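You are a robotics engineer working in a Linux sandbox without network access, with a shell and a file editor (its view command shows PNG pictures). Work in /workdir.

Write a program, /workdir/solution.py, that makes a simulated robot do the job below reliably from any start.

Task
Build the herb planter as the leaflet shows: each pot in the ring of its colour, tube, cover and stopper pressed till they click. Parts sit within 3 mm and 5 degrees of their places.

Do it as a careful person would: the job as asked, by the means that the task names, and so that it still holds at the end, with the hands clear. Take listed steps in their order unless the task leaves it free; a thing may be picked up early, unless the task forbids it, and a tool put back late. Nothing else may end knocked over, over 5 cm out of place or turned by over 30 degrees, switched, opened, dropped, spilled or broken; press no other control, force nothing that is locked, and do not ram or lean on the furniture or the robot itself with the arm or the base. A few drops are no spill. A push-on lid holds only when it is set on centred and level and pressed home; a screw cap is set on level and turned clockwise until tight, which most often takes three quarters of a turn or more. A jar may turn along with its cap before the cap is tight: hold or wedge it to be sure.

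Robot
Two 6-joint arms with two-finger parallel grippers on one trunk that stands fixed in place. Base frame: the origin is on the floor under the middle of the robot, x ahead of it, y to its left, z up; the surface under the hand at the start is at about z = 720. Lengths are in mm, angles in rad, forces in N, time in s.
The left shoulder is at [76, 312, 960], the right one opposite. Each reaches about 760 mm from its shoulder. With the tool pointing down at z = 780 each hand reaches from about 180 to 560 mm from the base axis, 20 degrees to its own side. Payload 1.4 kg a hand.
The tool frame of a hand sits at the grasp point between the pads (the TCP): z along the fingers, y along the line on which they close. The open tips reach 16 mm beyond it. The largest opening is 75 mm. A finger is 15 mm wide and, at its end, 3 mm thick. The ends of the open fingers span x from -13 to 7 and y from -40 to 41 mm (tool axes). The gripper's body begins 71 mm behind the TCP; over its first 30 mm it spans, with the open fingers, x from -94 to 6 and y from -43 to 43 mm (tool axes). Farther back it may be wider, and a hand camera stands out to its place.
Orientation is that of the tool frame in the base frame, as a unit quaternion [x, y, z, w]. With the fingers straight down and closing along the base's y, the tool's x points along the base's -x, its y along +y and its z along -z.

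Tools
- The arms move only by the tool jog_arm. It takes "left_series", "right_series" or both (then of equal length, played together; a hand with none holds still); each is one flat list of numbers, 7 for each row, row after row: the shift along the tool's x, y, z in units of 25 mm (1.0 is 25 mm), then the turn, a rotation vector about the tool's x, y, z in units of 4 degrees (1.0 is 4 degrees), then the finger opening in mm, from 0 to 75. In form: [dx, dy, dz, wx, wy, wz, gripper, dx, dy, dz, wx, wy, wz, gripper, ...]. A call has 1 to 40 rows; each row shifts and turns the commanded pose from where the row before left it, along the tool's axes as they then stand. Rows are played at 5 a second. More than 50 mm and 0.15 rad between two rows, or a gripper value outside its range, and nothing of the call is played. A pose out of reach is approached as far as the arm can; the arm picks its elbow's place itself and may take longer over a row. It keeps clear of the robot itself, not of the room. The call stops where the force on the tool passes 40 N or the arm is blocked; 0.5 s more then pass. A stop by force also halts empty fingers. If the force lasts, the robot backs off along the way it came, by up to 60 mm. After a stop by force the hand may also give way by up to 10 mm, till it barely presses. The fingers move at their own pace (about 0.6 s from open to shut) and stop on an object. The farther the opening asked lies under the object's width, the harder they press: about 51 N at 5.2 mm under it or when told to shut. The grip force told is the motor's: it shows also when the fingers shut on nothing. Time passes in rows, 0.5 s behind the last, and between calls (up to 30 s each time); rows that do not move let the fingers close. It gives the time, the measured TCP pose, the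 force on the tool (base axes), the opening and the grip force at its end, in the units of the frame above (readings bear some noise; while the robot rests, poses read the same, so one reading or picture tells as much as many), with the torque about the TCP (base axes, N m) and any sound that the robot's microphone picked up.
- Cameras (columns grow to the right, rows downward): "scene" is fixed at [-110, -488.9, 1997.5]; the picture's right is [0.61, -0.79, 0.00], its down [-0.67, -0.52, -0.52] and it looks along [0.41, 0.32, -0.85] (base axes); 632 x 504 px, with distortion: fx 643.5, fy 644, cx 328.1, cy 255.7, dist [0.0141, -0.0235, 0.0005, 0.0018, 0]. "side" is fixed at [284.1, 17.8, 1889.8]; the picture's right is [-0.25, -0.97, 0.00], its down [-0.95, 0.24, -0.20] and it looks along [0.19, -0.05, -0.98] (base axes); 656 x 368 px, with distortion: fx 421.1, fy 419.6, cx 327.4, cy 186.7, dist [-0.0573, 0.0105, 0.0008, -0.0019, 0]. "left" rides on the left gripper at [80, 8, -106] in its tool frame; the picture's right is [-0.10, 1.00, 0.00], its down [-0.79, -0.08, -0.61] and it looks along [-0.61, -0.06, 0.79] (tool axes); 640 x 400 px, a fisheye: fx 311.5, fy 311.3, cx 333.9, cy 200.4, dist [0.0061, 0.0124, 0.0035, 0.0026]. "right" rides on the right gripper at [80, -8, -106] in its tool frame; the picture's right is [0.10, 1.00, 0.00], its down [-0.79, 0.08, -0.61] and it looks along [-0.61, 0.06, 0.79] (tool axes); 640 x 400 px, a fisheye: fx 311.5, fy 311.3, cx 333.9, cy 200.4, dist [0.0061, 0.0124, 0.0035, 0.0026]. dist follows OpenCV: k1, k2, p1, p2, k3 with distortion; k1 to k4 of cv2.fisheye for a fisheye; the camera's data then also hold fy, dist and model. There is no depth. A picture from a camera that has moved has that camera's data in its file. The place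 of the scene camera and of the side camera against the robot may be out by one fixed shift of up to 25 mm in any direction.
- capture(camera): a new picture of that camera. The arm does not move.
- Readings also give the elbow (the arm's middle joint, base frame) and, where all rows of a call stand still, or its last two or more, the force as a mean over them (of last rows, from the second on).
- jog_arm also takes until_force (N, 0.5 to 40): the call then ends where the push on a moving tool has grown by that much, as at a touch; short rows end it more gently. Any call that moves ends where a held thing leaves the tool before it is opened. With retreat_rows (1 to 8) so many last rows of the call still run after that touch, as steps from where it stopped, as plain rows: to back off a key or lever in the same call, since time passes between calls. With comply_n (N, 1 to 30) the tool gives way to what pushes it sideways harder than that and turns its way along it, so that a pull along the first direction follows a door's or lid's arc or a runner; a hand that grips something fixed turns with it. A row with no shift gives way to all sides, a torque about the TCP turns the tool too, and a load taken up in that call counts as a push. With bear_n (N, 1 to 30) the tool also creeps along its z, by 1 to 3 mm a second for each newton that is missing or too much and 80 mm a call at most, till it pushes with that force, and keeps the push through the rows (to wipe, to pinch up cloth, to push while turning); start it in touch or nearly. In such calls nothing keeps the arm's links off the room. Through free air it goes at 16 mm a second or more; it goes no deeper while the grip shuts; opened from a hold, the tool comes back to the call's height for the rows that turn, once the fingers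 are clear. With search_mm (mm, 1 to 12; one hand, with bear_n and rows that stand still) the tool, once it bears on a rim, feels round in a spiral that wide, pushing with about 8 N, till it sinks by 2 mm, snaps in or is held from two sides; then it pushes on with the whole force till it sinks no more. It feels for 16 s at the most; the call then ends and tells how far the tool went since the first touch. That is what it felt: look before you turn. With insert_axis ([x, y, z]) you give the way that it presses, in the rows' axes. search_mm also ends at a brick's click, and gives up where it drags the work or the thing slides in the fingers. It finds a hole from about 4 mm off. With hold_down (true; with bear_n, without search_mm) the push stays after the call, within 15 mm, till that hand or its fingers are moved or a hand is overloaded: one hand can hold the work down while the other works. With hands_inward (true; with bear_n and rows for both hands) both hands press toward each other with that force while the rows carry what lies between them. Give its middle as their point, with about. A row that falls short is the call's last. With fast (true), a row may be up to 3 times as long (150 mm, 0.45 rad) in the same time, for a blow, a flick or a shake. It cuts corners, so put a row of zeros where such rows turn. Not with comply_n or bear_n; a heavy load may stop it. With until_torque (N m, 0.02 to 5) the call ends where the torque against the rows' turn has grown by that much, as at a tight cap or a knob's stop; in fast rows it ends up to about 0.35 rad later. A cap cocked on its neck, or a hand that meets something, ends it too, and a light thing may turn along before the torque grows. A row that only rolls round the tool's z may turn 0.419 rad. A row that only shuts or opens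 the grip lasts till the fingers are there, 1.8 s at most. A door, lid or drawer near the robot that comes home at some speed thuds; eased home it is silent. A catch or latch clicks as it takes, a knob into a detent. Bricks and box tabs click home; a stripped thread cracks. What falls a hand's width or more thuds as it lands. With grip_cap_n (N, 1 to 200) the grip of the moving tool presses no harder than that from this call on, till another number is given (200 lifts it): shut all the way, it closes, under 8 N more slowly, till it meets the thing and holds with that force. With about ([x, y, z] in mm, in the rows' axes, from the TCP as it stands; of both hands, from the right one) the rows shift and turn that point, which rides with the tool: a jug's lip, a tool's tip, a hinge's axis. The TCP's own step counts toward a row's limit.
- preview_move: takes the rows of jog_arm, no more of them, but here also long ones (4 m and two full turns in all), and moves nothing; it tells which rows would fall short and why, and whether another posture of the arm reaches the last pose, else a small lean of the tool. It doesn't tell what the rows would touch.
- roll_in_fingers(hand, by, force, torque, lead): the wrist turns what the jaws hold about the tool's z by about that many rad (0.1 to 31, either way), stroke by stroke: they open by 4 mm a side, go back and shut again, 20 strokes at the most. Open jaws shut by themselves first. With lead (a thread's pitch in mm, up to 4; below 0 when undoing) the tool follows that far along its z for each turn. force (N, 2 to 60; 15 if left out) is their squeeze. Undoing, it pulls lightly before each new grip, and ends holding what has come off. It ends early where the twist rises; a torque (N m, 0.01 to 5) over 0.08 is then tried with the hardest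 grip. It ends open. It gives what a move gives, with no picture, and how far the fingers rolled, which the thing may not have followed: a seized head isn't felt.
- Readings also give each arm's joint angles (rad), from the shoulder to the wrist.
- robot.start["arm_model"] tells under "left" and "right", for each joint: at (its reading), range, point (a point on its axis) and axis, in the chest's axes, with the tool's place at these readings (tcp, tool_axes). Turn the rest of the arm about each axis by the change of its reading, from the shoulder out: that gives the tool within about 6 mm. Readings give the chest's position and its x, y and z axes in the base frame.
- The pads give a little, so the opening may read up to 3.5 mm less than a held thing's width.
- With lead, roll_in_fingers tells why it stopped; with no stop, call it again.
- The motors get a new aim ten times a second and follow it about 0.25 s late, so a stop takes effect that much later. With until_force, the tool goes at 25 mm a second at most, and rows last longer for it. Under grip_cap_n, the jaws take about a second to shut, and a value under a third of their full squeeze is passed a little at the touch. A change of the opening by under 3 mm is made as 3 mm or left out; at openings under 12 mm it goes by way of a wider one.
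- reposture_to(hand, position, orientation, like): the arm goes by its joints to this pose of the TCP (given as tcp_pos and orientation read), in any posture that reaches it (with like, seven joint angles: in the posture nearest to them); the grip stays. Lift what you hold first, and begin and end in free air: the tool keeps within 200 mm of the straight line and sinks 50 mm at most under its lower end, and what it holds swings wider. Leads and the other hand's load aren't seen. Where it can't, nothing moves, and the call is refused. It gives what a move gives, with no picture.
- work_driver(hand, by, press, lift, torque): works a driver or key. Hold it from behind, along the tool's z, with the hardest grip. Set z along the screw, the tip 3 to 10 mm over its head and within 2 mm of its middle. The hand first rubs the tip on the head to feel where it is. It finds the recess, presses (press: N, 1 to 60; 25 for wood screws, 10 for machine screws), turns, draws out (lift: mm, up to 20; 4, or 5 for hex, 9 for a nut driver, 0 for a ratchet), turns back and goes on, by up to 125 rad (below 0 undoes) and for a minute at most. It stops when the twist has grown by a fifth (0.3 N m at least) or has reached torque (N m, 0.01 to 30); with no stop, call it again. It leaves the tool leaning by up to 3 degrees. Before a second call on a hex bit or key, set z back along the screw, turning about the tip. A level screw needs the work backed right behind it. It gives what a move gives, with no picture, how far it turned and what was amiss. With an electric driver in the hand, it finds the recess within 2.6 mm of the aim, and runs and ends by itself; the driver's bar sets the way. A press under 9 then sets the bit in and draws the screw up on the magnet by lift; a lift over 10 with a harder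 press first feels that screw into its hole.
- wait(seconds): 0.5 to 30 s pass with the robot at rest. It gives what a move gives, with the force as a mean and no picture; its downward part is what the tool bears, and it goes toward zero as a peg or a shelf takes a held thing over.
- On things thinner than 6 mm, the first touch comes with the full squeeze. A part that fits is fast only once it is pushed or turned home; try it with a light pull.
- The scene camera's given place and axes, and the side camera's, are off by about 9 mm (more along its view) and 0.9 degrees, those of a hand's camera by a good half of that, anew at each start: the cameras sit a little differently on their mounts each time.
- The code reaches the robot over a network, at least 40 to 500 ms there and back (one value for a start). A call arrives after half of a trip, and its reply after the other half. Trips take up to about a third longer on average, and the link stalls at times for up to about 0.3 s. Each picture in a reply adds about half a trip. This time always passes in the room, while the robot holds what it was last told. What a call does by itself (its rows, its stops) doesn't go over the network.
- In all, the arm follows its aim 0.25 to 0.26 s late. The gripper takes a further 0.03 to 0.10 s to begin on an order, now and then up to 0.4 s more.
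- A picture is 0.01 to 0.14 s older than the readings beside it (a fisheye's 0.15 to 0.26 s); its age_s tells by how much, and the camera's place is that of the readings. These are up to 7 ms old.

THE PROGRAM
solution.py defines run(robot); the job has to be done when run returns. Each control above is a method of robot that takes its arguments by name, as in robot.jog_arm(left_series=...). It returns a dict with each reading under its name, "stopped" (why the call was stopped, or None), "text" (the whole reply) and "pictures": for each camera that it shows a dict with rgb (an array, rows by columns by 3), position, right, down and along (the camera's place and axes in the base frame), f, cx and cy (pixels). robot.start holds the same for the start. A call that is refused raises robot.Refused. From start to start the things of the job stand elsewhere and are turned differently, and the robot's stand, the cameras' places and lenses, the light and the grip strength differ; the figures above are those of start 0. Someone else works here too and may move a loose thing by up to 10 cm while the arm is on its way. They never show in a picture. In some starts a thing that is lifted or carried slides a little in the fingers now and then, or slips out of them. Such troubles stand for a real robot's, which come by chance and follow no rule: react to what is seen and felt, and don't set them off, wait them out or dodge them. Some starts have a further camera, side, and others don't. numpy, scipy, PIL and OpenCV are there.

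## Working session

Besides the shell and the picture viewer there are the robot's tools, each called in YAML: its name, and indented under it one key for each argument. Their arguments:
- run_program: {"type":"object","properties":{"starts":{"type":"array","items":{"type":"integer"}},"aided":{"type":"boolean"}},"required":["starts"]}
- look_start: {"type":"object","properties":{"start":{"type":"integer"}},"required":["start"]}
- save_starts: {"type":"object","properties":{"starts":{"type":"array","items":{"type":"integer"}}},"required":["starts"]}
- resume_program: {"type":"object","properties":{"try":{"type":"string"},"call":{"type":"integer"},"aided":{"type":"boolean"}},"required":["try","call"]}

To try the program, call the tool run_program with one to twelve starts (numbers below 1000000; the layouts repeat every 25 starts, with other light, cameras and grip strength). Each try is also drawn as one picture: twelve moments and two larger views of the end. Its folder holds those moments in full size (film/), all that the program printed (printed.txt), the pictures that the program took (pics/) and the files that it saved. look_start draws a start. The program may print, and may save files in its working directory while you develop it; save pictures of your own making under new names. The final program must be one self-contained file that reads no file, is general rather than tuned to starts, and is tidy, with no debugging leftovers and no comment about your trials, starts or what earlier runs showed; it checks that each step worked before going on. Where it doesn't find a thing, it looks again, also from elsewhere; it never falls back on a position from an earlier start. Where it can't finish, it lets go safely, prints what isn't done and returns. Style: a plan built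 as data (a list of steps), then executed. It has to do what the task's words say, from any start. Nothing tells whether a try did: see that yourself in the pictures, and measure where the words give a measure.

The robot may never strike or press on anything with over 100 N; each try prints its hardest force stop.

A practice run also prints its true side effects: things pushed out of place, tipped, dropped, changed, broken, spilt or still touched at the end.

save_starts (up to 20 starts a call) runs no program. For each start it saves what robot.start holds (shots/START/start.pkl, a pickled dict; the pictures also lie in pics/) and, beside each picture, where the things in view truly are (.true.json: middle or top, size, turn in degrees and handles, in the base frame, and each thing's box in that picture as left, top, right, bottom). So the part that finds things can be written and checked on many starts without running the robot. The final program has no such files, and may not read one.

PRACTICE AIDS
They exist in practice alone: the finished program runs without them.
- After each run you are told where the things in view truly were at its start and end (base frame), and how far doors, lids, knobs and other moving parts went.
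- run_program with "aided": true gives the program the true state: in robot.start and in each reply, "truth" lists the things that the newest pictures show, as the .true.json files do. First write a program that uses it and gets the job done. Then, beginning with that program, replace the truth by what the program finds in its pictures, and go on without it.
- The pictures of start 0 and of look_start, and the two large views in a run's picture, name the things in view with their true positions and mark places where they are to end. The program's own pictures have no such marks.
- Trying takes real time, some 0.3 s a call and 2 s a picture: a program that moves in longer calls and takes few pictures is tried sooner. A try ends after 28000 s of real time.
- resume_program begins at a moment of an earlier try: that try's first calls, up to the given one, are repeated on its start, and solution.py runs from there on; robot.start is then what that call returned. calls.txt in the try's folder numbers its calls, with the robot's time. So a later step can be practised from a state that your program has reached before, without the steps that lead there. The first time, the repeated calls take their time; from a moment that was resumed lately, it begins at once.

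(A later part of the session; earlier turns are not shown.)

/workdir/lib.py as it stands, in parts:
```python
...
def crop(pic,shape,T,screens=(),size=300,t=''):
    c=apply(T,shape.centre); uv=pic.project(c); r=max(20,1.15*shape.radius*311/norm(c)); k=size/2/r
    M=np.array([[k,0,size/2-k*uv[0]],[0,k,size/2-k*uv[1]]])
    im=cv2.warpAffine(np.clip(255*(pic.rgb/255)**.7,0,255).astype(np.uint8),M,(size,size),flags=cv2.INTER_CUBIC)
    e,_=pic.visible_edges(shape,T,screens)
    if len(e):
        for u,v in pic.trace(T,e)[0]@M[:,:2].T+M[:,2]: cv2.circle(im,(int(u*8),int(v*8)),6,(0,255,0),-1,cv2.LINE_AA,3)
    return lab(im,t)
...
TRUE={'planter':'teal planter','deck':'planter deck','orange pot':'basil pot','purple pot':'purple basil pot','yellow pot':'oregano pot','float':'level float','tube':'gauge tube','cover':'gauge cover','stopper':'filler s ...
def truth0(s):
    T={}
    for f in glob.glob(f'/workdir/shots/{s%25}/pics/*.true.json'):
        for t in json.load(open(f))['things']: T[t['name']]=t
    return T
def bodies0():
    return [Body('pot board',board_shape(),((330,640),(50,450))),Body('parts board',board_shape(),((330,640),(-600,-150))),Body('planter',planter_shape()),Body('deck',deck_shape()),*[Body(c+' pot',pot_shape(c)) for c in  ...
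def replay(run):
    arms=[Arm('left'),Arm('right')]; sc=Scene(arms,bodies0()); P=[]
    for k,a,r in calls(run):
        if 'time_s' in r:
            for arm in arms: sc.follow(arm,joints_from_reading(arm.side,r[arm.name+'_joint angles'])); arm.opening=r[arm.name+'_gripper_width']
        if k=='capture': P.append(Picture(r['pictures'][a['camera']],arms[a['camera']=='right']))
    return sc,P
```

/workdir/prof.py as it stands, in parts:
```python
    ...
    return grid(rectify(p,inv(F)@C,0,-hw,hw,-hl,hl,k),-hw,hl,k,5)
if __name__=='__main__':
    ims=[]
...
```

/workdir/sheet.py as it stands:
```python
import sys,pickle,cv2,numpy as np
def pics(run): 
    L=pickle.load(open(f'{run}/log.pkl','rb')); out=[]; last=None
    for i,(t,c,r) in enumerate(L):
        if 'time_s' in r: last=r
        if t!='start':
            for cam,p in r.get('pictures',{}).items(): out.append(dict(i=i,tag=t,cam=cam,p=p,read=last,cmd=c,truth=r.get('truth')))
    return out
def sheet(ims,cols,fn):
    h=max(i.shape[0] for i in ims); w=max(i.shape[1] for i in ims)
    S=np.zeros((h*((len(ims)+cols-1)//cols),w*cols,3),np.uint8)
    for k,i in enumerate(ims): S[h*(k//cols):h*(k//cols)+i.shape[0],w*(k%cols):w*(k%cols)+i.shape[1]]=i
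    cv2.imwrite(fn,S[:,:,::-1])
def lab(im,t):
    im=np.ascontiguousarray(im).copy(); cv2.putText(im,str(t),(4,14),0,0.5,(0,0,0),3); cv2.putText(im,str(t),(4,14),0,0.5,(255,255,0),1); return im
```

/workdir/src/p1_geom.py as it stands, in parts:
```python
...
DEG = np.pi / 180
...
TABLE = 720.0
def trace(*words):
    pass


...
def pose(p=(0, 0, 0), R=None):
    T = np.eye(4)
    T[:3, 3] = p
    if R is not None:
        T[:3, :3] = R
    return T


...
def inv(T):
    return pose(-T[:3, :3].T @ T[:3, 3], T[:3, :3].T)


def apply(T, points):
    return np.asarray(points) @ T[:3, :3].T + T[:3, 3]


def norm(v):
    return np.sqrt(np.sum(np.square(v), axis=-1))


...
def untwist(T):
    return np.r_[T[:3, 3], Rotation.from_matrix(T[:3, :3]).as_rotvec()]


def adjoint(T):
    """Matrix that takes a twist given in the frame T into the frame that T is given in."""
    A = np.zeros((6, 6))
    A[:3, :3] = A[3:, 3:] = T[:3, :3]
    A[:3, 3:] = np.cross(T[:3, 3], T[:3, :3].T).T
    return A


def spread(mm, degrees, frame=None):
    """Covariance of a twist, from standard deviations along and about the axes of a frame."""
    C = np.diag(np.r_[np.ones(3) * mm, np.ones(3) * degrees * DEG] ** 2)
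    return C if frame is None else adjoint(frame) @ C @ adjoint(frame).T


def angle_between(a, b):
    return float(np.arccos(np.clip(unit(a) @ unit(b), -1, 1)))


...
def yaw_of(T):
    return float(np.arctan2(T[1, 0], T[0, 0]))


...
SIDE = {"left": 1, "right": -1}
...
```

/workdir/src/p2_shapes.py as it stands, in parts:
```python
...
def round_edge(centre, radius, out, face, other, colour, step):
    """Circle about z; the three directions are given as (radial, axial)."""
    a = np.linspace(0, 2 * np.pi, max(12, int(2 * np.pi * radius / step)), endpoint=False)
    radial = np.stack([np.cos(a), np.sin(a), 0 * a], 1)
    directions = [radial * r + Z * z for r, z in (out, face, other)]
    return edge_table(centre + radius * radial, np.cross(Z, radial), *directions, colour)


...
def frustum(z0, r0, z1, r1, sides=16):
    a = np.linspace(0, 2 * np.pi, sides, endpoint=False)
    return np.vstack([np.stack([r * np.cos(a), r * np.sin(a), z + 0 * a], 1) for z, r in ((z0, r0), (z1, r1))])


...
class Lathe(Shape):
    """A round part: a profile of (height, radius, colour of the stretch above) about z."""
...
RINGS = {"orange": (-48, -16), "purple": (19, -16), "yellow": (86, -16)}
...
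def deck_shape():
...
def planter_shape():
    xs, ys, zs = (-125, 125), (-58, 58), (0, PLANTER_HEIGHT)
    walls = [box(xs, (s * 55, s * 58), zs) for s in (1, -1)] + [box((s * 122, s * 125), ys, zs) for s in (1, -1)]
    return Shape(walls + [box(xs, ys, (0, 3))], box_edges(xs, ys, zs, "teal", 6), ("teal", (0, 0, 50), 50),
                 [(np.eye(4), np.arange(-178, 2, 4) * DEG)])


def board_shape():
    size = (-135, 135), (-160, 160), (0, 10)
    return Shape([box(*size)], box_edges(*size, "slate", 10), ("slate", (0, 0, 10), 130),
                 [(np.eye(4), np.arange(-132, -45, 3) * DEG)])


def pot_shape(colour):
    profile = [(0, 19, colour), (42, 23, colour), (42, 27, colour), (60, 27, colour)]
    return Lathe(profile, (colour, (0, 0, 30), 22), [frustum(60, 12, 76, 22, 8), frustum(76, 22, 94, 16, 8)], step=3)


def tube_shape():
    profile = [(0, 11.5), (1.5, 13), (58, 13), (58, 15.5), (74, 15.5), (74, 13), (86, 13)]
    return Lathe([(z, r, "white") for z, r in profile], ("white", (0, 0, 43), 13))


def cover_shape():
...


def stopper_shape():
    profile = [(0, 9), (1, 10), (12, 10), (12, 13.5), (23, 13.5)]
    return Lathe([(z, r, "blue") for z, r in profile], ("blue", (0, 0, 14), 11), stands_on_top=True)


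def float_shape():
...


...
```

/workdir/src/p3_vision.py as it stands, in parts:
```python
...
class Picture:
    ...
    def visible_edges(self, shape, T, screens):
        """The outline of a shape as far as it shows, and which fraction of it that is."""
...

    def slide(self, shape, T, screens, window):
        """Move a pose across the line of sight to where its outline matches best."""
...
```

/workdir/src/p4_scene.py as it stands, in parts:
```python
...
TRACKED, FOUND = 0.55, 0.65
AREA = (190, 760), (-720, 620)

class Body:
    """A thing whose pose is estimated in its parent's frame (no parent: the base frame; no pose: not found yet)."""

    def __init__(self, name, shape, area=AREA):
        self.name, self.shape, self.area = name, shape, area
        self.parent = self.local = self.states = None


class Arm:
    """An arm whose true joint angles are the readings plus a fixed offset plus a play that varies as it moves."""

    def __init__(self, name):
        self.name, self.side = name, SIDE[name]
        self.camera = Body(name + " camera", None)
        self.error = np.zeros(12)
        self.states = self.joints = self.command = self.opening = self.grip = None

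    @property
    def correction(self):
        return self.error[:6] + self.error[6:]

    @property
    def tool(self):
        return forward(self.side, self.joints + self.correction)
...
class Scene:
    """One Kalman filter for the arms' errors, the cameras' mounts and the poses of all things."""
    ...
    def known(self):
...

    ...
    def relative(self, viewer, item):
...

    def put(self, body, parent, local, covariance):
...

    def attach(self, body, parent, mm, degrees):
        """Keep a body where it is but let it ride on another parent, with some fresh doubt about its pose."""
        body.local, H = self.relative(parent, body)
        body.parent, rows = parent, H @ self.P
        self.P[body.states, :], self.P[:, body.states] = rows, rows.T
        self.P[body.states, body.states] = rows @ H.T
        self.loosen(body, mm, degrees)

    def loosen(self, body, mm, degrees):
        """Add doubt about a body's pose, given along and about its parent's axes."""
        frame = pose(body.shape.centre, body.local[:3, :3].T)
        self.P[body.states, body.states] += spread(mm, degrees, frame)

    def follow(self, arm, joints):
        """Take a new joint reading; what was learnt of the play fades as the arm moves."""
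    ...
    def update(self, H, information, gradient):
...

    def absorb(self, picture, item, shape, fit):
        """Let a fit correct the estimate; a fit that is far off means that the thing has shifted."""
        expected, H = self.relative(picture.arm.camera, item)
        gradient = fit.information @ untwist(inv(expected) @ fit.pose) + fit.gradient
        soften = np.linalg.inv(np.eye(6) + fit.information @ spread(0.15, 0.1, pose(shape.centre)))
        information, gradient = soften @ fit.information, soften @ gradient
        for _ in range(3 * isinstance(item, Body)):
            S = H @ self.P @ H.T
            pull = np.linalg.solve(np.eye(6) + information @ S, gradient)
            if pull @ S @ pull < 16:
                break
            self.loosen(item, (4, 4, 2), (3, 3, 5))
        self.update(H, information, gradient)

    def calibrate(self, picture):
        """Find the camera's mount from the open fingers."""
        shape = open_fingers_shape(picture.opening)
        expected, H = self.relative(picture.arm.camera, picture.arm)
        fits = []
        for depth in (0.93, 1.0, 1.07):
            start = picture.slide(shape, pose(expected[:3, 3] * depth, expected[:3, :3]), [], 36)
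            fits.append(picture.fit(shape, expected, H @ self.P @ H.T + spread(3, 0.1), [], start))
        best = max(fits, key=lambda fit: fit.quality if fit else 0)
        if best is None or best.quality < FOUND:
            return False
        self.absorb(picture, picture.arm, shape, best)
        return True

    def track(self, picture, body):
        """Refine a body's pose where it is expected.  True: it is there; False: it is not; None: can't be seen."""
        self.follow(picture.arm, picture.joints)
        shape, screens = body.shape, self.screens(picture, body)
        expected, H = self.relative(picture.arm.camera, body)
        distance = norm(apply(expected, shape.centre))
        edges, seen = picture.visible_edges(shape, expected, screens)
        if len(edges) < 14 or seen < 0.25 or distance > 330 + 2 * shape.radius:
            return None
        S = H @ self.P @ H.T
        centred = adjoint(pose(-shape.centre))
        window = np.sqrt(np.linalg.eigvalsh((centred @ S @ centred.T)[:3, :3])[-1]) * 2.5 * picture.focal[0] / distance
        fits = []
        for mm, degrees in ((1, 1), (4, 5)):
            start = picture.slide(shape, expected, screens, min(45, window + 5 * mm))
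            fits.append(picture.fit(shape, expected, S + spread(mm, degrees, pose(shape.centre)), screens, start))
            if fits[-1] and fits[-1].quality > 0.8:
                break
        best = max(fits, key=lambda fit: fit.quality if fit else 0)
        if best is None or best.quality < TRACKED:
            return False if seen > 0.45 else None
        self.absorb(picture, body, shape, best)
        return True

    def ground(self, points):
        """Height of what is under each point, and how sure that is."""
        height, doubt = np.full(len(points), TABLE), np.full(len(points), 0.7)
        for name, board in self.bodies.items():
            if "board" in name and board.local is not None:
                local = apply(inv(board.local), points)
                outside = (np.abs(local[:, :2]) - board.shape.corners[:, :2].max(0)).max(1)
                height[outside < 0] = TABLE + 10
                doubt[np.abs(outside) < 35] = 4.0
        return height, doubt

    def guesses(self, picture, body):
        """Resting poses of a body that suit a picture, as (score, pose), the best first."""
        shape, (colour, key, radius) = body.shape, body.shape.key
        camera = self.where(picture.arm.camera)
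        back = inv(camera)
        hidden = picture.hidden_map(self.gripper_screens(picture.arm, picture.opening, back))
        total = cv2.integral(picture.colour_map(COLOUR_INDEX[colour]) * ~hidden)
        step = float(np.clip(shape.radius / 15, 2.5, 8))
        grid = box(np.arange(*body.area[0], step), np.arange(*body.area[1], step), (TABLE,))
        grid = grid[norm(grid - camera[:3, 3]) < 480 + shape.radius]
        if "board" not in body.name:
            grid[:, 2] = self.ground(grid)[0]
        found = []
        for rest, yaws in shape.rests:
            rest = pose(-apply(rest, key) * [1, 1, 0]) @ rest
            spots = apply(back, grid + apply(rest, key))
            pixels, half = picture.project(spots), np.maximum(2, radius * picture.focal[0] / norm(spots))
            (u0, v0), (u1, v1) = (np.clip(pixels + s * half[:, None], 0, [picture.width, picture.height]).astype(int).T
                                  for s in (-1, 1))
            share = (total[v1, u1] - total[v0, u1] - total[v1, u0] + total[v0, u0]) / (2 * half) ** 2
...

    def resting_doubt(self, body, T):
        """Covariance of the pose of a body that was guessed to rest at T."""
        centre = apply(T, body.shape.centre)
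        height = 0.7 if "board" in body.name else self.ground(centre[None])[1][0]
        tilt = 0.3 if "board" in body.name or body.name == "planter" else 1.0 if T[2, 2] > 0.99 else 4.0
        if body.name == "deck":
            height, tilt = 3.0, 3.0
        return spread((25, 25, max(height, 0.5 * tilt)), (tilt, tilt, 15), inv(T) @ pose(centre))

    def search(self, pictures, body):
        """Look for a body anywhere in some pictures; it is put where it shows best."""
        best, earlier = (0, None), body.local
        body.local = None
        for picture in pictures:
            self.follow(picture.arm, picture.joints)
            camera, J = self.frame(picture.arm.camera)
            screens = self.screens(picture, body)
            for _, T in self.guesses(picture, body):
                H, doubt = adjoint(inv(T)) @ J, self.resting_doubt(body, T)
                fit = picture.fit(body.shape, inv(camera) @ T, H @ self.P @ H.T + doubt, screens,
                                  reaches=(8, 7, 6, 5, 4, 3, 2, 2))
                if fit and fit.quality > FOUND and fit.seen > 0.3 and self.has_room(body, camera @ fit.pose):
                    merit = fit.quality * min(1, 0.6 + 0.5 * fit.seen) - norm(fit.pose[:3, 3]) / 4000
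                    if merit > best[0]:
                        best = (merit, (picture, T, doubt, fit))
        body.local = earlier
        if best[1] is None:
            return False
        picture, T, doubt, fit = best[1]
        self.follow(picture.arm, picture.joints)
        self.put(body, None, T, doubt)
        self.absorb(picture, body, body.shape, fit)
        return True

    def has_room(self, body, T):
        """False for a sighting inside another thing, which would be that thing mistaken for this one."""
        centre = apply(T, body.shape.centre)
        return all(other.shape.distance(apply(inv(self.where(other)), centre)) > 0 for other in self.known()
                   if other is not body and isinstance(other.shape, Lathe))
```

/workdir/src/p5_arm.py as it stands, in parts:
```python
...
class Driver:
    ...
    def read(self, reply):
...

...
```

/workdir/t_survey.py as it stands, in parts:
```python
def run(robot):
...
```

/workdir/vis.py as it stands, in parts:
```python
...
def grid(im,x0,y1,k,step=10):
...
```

View /workdir/v/a.jpg

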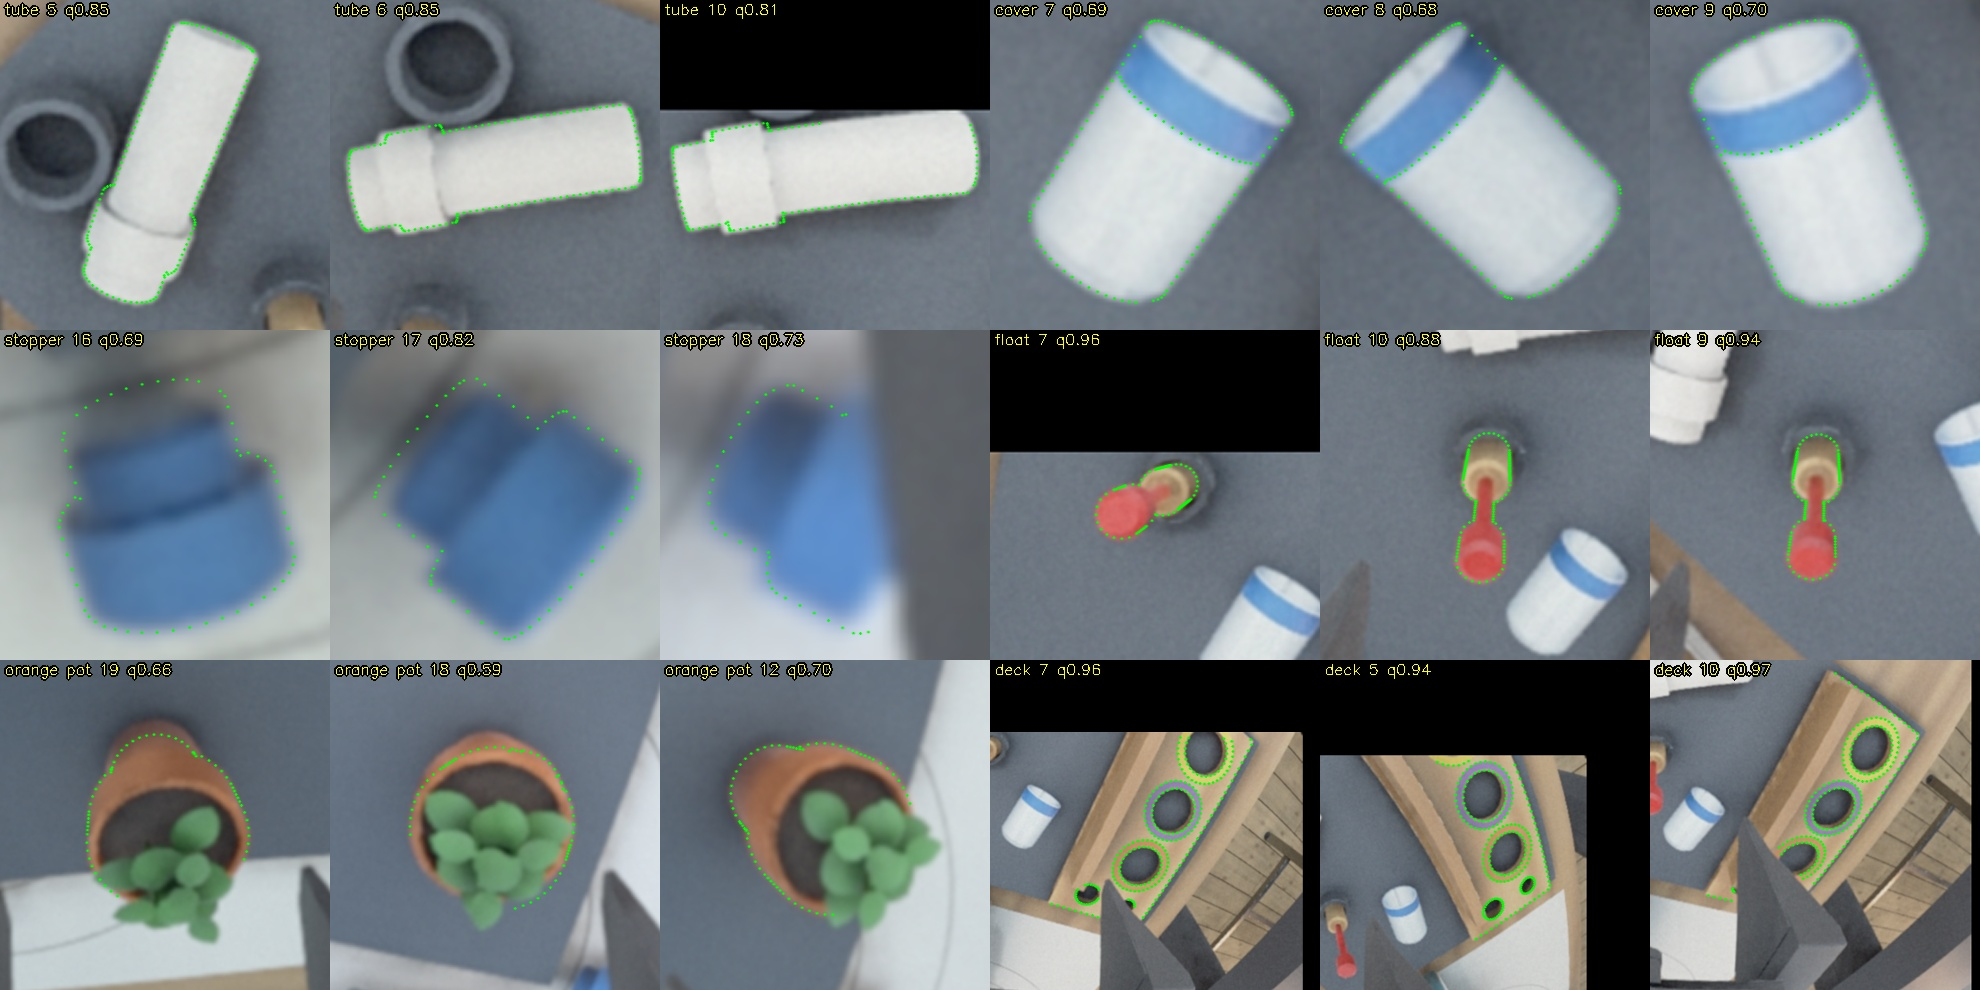

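```bash
cd /workdir && export OMP_NUM_THREADS=1 && cat > lf.py <<'E'
from lib import *
ims=[]
for f in sorted(glob.glob('runs/006_start1/pics/*right.png'))[:24]:
    im=cv2.imread(f)[:,:,::-1]
    ims.append(lab(cv2.resize(im,None,fx=.4,fy=.4,interpolation=cv2.INTER_AREA),f[-13:-4]))
sheet(ims,6,'v/a.jpg')
E
python lf.py; ls -d runs/* pics/* | head -30
```

```text
runs/006_start1
runs/007_start1
runs/007_start2
runs/008_start1
runs/009_start12
runs/009_start22
runs/009_start26
runs/010_start22
runs/012_start11
runs/012_start14
runs/012_start2
runs/012_start22ls: cannot access 'pics/*': No such file or directory
```

View /workdir/v/a.jpg

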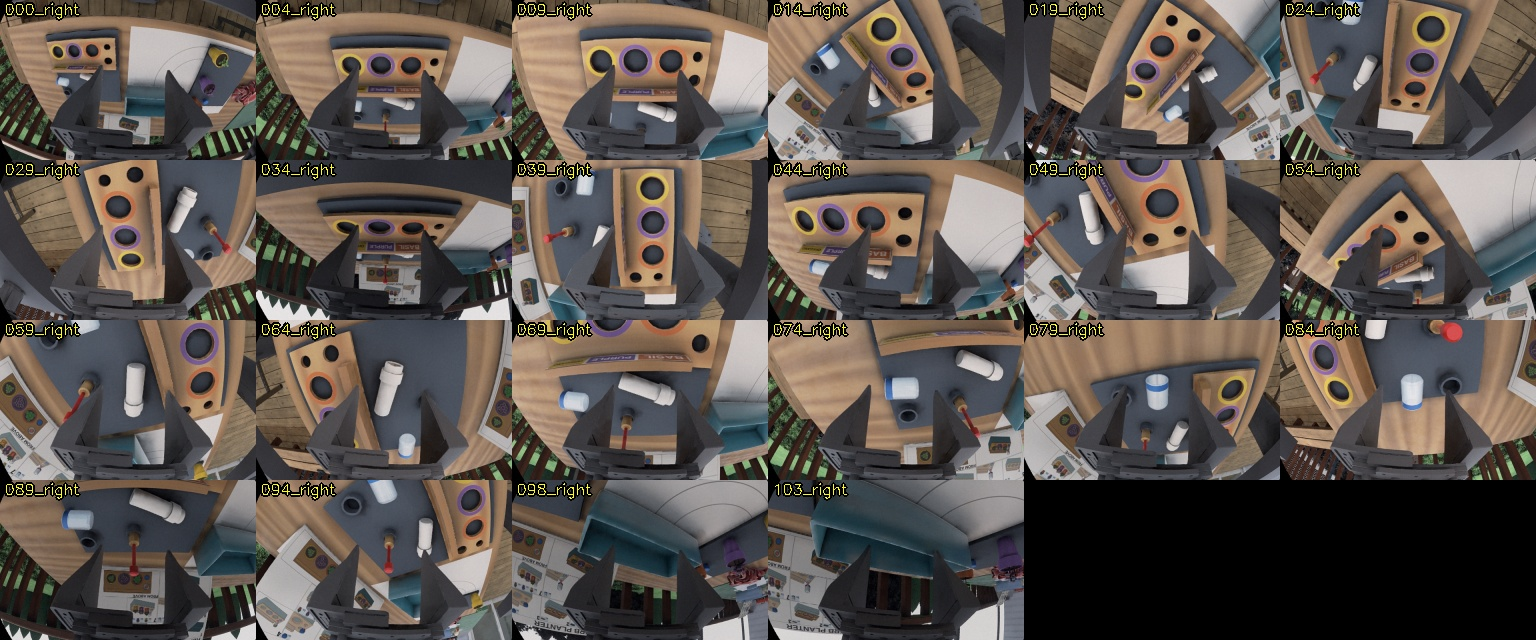

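```bash
cd /workdir && export OMP_NUM_THREADS=1 && python det.py 012_start14 "orange pot" "purple pot" "yellow pot" stopper | cut -c1-150
```

```text
012_start14 cal 111111
  pot board   +...++.+..++++++++++++++ err [-6.5  9.5 -1.4] tilt 1 yaw -90 2s q0.87 chi 13 2 8 2 1 1 4 1 7 2 2 1 3 4 2 3 1 5 58
  parts board x++++++x++++...xx....... err [-23.3  -6.9 -13.5] tilt 11 yaw -99 2s q0.80 chi 3 3 14 1 4 3 4 3 4 3 94
  planter     ++.+++++x.++..++.+.++..+ err [-4.7  6.2 -1.4] tilt 1 yaw -90 3s q0.82 chi 4 10 18 20 10 11 9 7 2 3 10 7 2 11 0 18
  deck        +.+....+.+.............. err [-9.9 -0.6  3.1] tilt 6 yaw 95 1s q0.96 chi 4 0 5 4 2
  orange pot  ............+.++++xx+..x err [-16.   16.4  -1.4] tilt 23 yaw 1 3s q0.73 chi 6 14 29 8 39 65 47
  purple pot  ...........+++.++++.++.. err [-19.    9.1   2.8] tilt 1 yaw 0 1s q0.94 chi 2 1 2 9 3 2 1 2 6 2
  yellow pot  ............+++.+.+..+++ err [-2.5 17.1  3.8] tilt 81 yaw -1 2s q0.85 chi 0 2 5 1 3 3 0 8 94
  float       ..+++++.+++............. err [-9.5  1.4  2.1] tilt 2 yaw 0 1s q0.90 chi 4 0 4 2 17 29 37 16 20
  cover       ++...+.+++.............. err [-10.6   0.2   0.7] tilt 91 yaw -95 2s q0.86 chi 2 3 1 3 2 1 1
  tube        .++++++.+++............. err [-9.3  3.3  0.7] tilt 87 yaw 79 25s q0.88 chi 11 5 4 10 6 24 2 4 1 2
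  stopper     ...........++..++++.++.. err [-16.3   9.4  -0.6] tilt 3 yaw 0 2s q0.86 chi 1 3 2 2 14 2 10 2 1 
  total 44s
```

View /workdir/v/a.jpg

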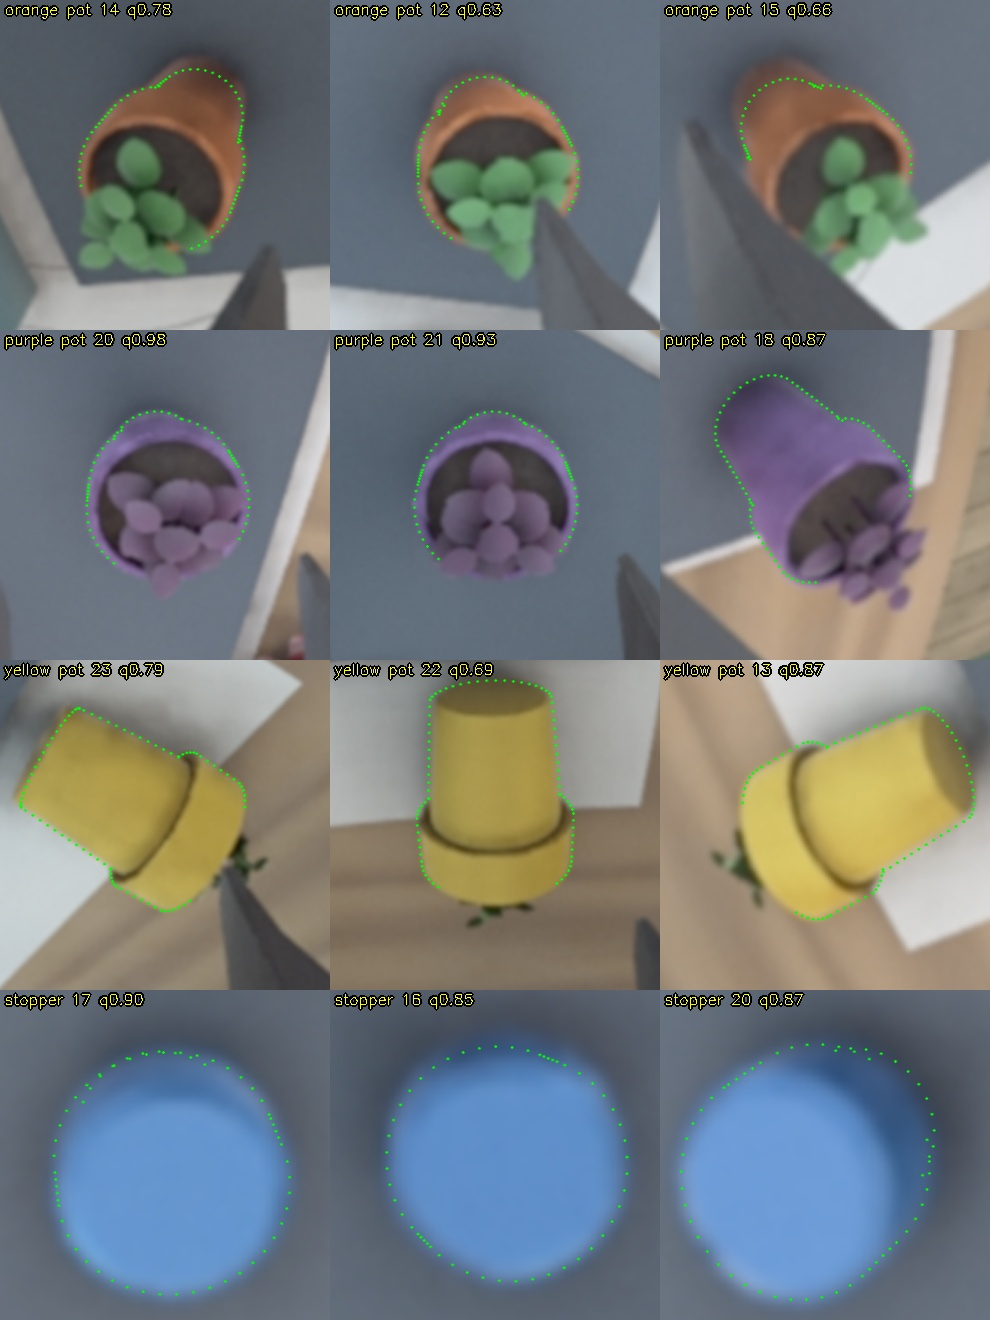

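```bash
cd /workdir && export OMP_NUM_THREADS=1 && python - <<'E'
import re
s=open('src/p4_scene.py').read()
s=s.replace('''class Body:
    """A thing whose pose is estimated in its parent's frame (no parent: the base frame; no pose: not found yet)."""

    def __init__(self, name, shape, area=AREA):
        self.name, self.shape, self.area = name, shape, area
        self.parent = self.local = self.states = None
''','''class Body:
    """A thing whose pose is estimated in its parent's frame (no parent: the base frame; no pose: not found yet).

    It is first looked for in its area.  The slack (mm) is how far its shape may differ from the model; the floor is
    the height that it stands on, if that is not the table or a board.
    """

    def __init__(self, name, shape, area=AREA, slack=0.2, fixed=False):
        self.name, self.shape, self.area, self.slack, self.fixed = name, shape, area, slack, fixed
        self.parent = self.local = self.states = self.floor = None

    def doubt(self, mm, degrees):
        """Covariance of its pose from standard deviations along and about its parent's axes."""
        return spread(mm, degrees, pose(self.shape.centre, self.local[:3, :3].T))

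    def freedom(self, mm):
        """Covariance of a shift that it can have made: on the table it stays level, in a hand it may swivel."""
        if self.parent is None:
            return self.doubt((mm, mm, 0.05 * mm), (0.03 * mm, 0.03 * mm, min(1.2, 80 / self.shape.radius) * mm))
        if isinstance(self.parent, Arm):
            return self.doubt((0.6 * mm, 0.1 * mm, 0.6 * mm), (0.3 * mm, 1.2 * mm, 0.3 * mm))
        return self.doubt(0.3 * mm, 0.4 * mm)
''')
s=s.replace('''        self.loosen(body, mm, degrees)

    def loosen(self, body, mm, degrees):
        """Add doubt about a body's pose, given along and about its parent's axes."""
        frame = pose(body.shape.centre, body.local[:3, :3].T)
        self.P[body.states, body.states] += spread(mm, degrees, frame)
''','''        self.loosen(body, body.doubt(mm, degrees))

    def loosen(self, body, covariance):
        self.P[body.states, body.states] += covariance

    def save(self):
        return self.P.copy(), [(arm.error.copy(), arm.joints) for arm in self.arms], [(b.parent, b.local) for b in self.posed]

    def recall(self, saved):
        self.P = saved[0].copy()
        for arm, (error, joints) in zip(self.arms, saved[1]):
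            arm.error, arm.joints = error.copy(), joints
        for body, (parent, local) in zip(self.posed, saved[2]):
            body.parent, body.local = parent, local
''')
a=s.index('    def absorb('); b=s.index('    def calibrate(')
s=s[:a]+'''    def absorb(self, picture, item, shape, fit):
        """Let a fit correct the estimate.  A good fit that is far off means that the thing has shifted."""
        expected, H = self.relative(picture.arm.camera, item)
        gradient = fit.information @ untwist(inv(expected) @ fit.pose) + fit.gradient
        slack = getattr(item, "slack", 0.15) * (1 + 6 * max(0, 0.9 - fit.quality))
        sight = np.r_[shape.centre - inv(fit.pose)[:3, 3], 0, 0, 0] * 0.5 * slack / shape.radius
        misfit = spread(slack, slack / shape.radius / DEG, pose(shape.centre)) + np.outer(sight, sight)
        soften = np.linalg.inv(np.eye(6) + fit.information @ misfit)
        information, gradient = soften @ fit.information, soften @ gradient
        movable = isinstance(item, Body) and not item.fixed and fit.quality > FOUND
        for mm in (0, 2, 5, 12) if movable else (0,):
            extra = item.freedom(mm) if mm else np.zeros((6, 6))
            S = H @ self.P @ H.T + extra
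            pull = np.linalg.solve(np.eye(6) + information @ S, gradient)
            trace("chi", item.name, mm, round(pull @ S @ pull), round(fit.quality, 2))
            if pull @ S @ pull < (14 if movable and mm < 12 else 30):
                if mm:
                    self.loosen(item, extra)
                self.update(H, information, gradient)
                return True
        return False

'''+s[b:]
s=s.replace('''        if best is None or best.quality < FOUND:
            return False
        self.absorb(picture, picture.arm, shape, best)
        return True
''','''        return best is not None and best.quality > FOUND and self.absorb(picture, picture.arm, shape, best)
''')
a=s.index('    def track('); b=s.index('    def ground(')
s=s[:a]+'''    def track(self, picture, body):
        """Refine a body's pose where it is expected.  Gives the fit's quality: 0 if it isn't there, None if unseen."""
        self.follow(picture.arm, picture.joints)
        shape, screens = body.shape, self.screens(picture, body)
        expected, H = self.relative(picture.arm.camera, body)
        distance = norm(apply(expected, shape.centre))
        edges, seen = picture.visible_edges(shape, expected, screens)
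        if len(edges) < 14 or seen < 0.25 or distance > 330 + 2 * shape.radius:
            return None
        centred = adjoint(pose(-shape.centre))
        fits = []
        for mm in (1,) if body.fixed else (1, 5):
            S = H @ self.P @ H.T + spread(0.5, 0.3, pose(shape.centre)) + body.freedom(mm)
            window = np.sqrt(np.linalg.eigvalsh((centred @ S @ centred.T)[:3, :3])[-1]) * 2.5 * picture.focal[0] / distance
            fit = picture.fit(shape, expected, S, screens, picture.slide(shape, expected, screens, min(45, window + 3)))
            fits += [fit] if fit else []
            if fit and fit.quality > 0.8:
                break
        best = max(fits, key=lambda fit: fit.quality - 0.03 * (fit is not fits[0]), default=None)
        if best and best.quality > TRACKED and self.absorb(picture, body, shape, best):
            return best.quality
        return 0 if seen > 0.45 else None

'''+s[b:]
s=s.replace('''        if "board" not in body.name:
            grid[:, 2] = self.ground(grid)[0]''','''        grid[:, 2] = body.floor or self.ground(grid)[0]''')
s=s.replace("def guesses(self, picture, body):","def guesses(self, picture, body, area):").replace("np.arange(*body.area[0], step), np.arange(*body.area[1], step)","np.arange(*area[0], step), np.arange(*area[1], step)")
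a=s.index('    def resting_doubt('); b=s.index('    def has_room(')
s=s[:a]+'''    def resting_doubt(self, body, T):
        """Covariance of the pose of a body that was guessed to rest at T."""
        centre = apply(T, body.shape.centre)
        height, tilt = self.ground(centre[None])[1][0], 1.0 if T[2, 2] > 0.99 else 4.0
        if body.floor:
            height, tilt = 0.7, 0.3
        elif body.name == "deck":
            height, tilt = 3.0, 3.0
        return spread((25, 25, max(height, 0.5 * tilt)), (tilt, tilt, 15), inv(T) @ pose(centre))

    def sightings(self, picture, body, area):
        """Fits of a resting body anywhere in a picture, as (merit, guessed pose, picture, fit)."""
        self.follow(picture.arm, picture.joints)
        camera, J = self.frame(picture.arm.camera)
        screens = self.screens(picture, body)
        for _, T in self.guesses(picture, body, area):
            H = adjoint(inv(T)) @ J
            fit = picture.fit(body.shape, inv(camera) @ T, H @ self.P @ H.T + self.resting_doubt(body, T), screens,
                              reaches=(8, 7, 6, 5, 4, 3, 2, 2))
            if fit and fit.quality > FOUND and fit.seen > 0.3 and self.has_room(body, camera @ fit.pose):
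                yield fit.quality * min(1, 0.6 + 0.5 * fit.seen) - norm(fit.pose[:3, 3]) / 4000, T, picture, fit

    def search(self, pictures, body, area=AREA):
        """Look for a body in some pictures and put it where they agree best; False if it is not found."""
        before = self.save()
        body.parent = body.local = None
        found = sorted((s for picture in pictures for s in self.sightings(picture, body, area)), key=lambda s: -s[0])
        best, tried = (0, before), []
        for _, T, picture, fit in found:
            probe = apply(T, [body.shape.centre, body.shape.centre + 40 * Z, body.shape.corners[0]])[:2 + (body.name == "deck")]
            if len(tried) == 5 or any(norm(probe - other).max() < 16 for other in tried):
                continue
            tried.append(probe)
            self.recall(before)
            self.follow(picture.arm, picture.joints)
            self.put(body, None, T, self.resting_doubt(body, T))
            if self.absorb(picture, body, body.shape, fit):
                marks = [fit.quality] + [self.track(other, body) for other in pictures if other is not picture]
                score = sum(max(mark, 0.35) - TRACKED for mark in marks if mark is not None)
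                trace("candidate", body.name, probe[0].round(), T[:3, 2].round(1), round(score, 2), [m and round(m, 2) for m in marks])
                best = max(best, (score, self.save()), key=lambda option: option[0])
        self.recall(best[1])
        return best[0] > 0

'''+s[b:]
open('src/p4_scene.py','w').write(s)
s=open('src/p2_shapes.py').read()
s=s.replace('''    return Lathe([(z, r, "blue") for z, r in profile], ("blue", (0, 0, 14), 11), stands_on_top=True)''','''    return Lathe([(z, r, "blue") for z, r in profile], ("blue", (0, 0, 14), 11))''')
s=s.replace('''    return Lathe(profile, (colour, (0, 0, 30), 22), [frustum(60, 12, 76, 22, 8), frustum(76, 22, 94, 16, 8)], step=3)''','''    plant = [frustum(60, 12, 76, 22, 8), frustum(76, 22, 94, 16, 8)]
    soil = round_edge(Z * 60, 23.5, (-1, 0), (0, 1), (0, 1), colour, 4)
    return Lathe(profile, (colour, (0, 0, 30), 22), plant, [soil], step=3)''')
open('src/p2_shapes.py','w').write(s)
s=open('lib.py').read()
a=s.index('def bodies0'); b=s.index('def replay')
s=s[:a]+'''def bodies0():
    B=[Body('pot board',board_shape(),((330,640),(50,450)),0.8,True),Body('parts board',board_shape(),((330,640),(-600,-150)),0.8,True),Body('planter',planter_shape(),slack=0.7),Body('deck',deck_shape()),*[Body(c+' pot',pot_shape(c),slack=0.4) for c in RINGS],Body('float',float_shape(),slack=.4),Body('cover',cover_shape()),Body('tube',tube_shape(),((250,760),(-650,-130))),Body('stopper',stopper_shape(),slack=.4)]
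    for b in B[:3]: b.floor=TABLE
    return B
'''+s[b:]
open('lib.py','w').write(s)
E
cat > det.py <<'E'
from lib import *
import lib,sys,time
def one(run,show=False):
    sc,P=replay(run); tr=truth0(int(run.split('start')[1])); t0=time.time(); out=run
    ab=Scene.absorb; log=[]; T=[]
    lib.trace=lambda *w:T.append(w)
    def absorb(pic,item,shape,fit):
        ok=ab(sc,pic,item,shape,fit); log.append((item.name,P.index(pic),fit,'%s%d%s'%('*'*(T[-1][2]>0),T[-1][3],'' if ok else '!'),sc.screens(pic,item))); return ok
    sc.absorb=absorb
    S={h:[p for p in P if p.arm.name==h] for h in SIDE}
    out+=' cal '+''.join(str(int(sc.calibrate(p))) for p in S['left'][:3]+S['right'][:3]); ims=[]
    sur=S['right'][:5]+S['left'][:5]
    for b in sc.bodies.values():
        t1=time.time(); del T[:]
        ok=sc.search(sur,b,b.area); b.cands=[w for w in T if w[0]=='candidate']; log[:]=[l for l in log if l[0]!=b.name]
        b.t=time.time()-t1; b.res=''
    for p in P:
        if p not in sur:
            for b in sc.known(): r=sc.track(p,b); b.res+='.' if r is None else '+' if r else 'x'
    for b in sc.bodies.values():
        if b.local is None: out+=f'\n  {b.name} NOT FOUND'; continue
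        e=apply(b.local,b.shape.centre)-tr[TRUE[b.name]]['centre'] if TRUE[b.name] in tr else np.zeros(3)
        L=[l for l in log if l[0]==b.name]
        out+='\n  %-11s %s err %s tilt %.0f yaw %.0f %.0fs q%.2f chi %s | %s'%(b.name,b.res,e.round(1),np.degrees(angle_between(b.local[:3,2],Z)),np.degrees(yaw_of(b.local)),b.t,np.mean([l[2].quality for l in L]),' '.join(l[3] for l in L),sorted([float(c[4]) for c in b.cands])[::-1])
    print(out,'\n  total %.0fs'%(time.time()-t0),flush=True)
    if show:
        for n in show:
            L=sorted([l for l in log if l[0]==n],key=lambda l:norm(l[2].pose[:3,3])/l[2].seen**.5)[:3]
            ims+=[crop(P[l[1]],sc[n].shape,l[2].pose,l[4],330,'%s %d q%.2f'%(n,l[1],l[2].quality)) for l in L]
        sheet(ims,6 if len(ims)>12 else 3,'v/a.jpg')
    return sc,P,log
if __name__=='__main__':
    one(sys.argv[1],sys.argv[2:])
E
(python det.py 012_start14 > /tmp/o1 2>&1 &  python det.py 012_start2 >/tmp/o2 2>&1; wait); cat /tmp/o1 /tmp/o2
```

```text
012_start14 cal 111111
  pot board   +.+...++++++++ err [-14.4   8.   -2.2] tilt 0 yaw -90 3s q0.94 chi 1 0 3 1 0 1 2 0 4 19 | [2.5799999237060547, 2.569999933242798, 2.569999933242798, 2.559999942779541, 2.549999952316284]
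  parts board +++++++....... err [-9.   1.1 -9.7] tilt 0 yaw -85 2s q0.96 chi 1 1 1 0 1 1 1 | [0.6100000143051147, 0.5799999833106995, -0.019999999552965164, -0.019999999552965164, -0.019999999552965164]
  planter     +++x.+.+.++..+ err [-9.9  5.8 -1.8] tilt 1 yaw -90 5s q0.81 chi 2 3 2 1 2 2 1 2 | [1.9800000190734863, 1.9700000286102295, 1.9700000286102295, 1.8799999952316284, 0.2199999988079071]
  deck        ..+.+......... err [-9.5  0.3  3.2] tilt 6 yaw 95 2s q0.96 chi 2 2 | [0.8100000023841858]
  orange pot  ......+++++..+ err [-13.2   8.9   1.1] tilt 0 yaw 0 2s q0.71 chi 1 2 1 2 1 5 | [0.41999998688697815]
  purple pot  ......+++.++.. err [-15.    7.5   3. ] tilt 0 yaw 0 2s q0.89 chi 1 0 1 5 1 | [1.6100000143051147]
  yellow pot  ......+.+..+++ err [-7.7 17.1  1.1] tilt 78 yaw 0 2s q0.83 chi 1 4 2 1 *5 | [1.2100000381469727, 0.20999999344348907]
  float       ++.+++........ err [-9.   2.2  0.7] tilt 1 yaw 0 4s q0.87 chi 3 2 2 3 2 | [1.0, -0.2800000011920929]
  cover       +.+++......... err [-10.5   0.2  -0.2] tilt 91 yaw -90 3s q0.84 chi 2 3 1 1 | [0.6100000143051147, 0.5600000023841858, 0.1899999976158142]
  tube        ++.+++........ err [-9.5  2.8  0.9] tilt 86 yaw 73 16s q0.85 chi 4 1 7 4 1 | [1.2100000381469727, 0.7400000095367432, 0.4399999976158142, 0.12999999523162842]
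  stopper     ......+++.++.. err [-14.    7.4  -0.8] tilt 1 yaw -0 3s q0.80 chi 0 2 2 1 0 | [0.8399999737739563, 0.5600000023841858, 0.5400000214576721, -0.0, -0.25999999046325684] 
  total 46s
012_start2 cal 111111
  pot board   ...++..+++++++ err [-18.5  16.   -1.9] tilt 0 yaw -89 3s q0.94 chi 2 2 10 1 2 3 2 5 3 | [1.7200000286102295, 1.4600000381469727, 1.4600000381469727, 1.159999966621399, 1.159999966621399]
  parts board ++++++....+... err [-2.   9.5 -9.6] tilt 0 yaw -88 2s q0.88 chi 2 1 1 0 0 0 2 | [1.2999999523162842, 1.2799999713897705, -0.4099999964237213, -0.4099999964237213]
  planter     +.x++.++.+.+.+ err [-8.  16.9 -1. ] tilt 1 yaw -88 6s q0.73 chi 1 4 0 1 3 1 1 3 | [1.7699999809265137, 1.7300000190734863, 1.3200000524520874, 1.309999942779541, 1.2699999809265137]
  deck        ++++++....x... err [-2.5  6.8  3.4] tilt 0 yaw -88 2s q0.96 chi 3 1 1 4 0 0 | [1.3899999856948853]
  orange pot  ......+.++.+.. err [-15.3  19.3   0.1] tilt 1 yaw 0 2s q0.73 chi 1 5 1 0 | [0.6100000143051147]
  purple pot  ........+.++.+ err [-14.2  11.5   4.5] tilt 1 yaw 0 3s q0.86 chi 1 3 2 4 | [1.0700000524520874, -0.3700000047683716]
  yellow pot  ..........+.++ err [-19.5  13.6   3.5] tilt 1 yaw 1 2s q0.84 chi 3 6 4 | [0.4000000059604645]
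  float       ++++++........ err [-1.1 11.5  0.2] tilt 1 yaw -0 3s q0.88 chi 6 2 2 2 1 2 | [1.2799999713897705, -0.25, -0.4300000071525574, -0.46000000834465027]
  cover       ++++++........ err [-3.   9.7 -0.8] tilt 90 yaw 165 2s q0.67 chi 2 0 0 0 0 0 | [0.6200000047683716, 0.6200000047683716, 0.6100000143051147, 0.3400000035762787, 0.3199999928474426]
  tube        ++.+++........ err [-0.2 11.1 -0.5] tilt 88 yaw 31 14s q0.83 chi 1 1 1 0 0 | [1.0099999904632568, 0.20999999344348907]
  stopper     ......++++.... err [-11.4  19.6  -5.5] tilt 75 yaw -5 2s q0.74 chi 1 1 1 1 | [0.25, 0.23000000417232513, 0.15000000596046448, 0.14000000059604645, 0.10000000149011612] 
  total 44s
```

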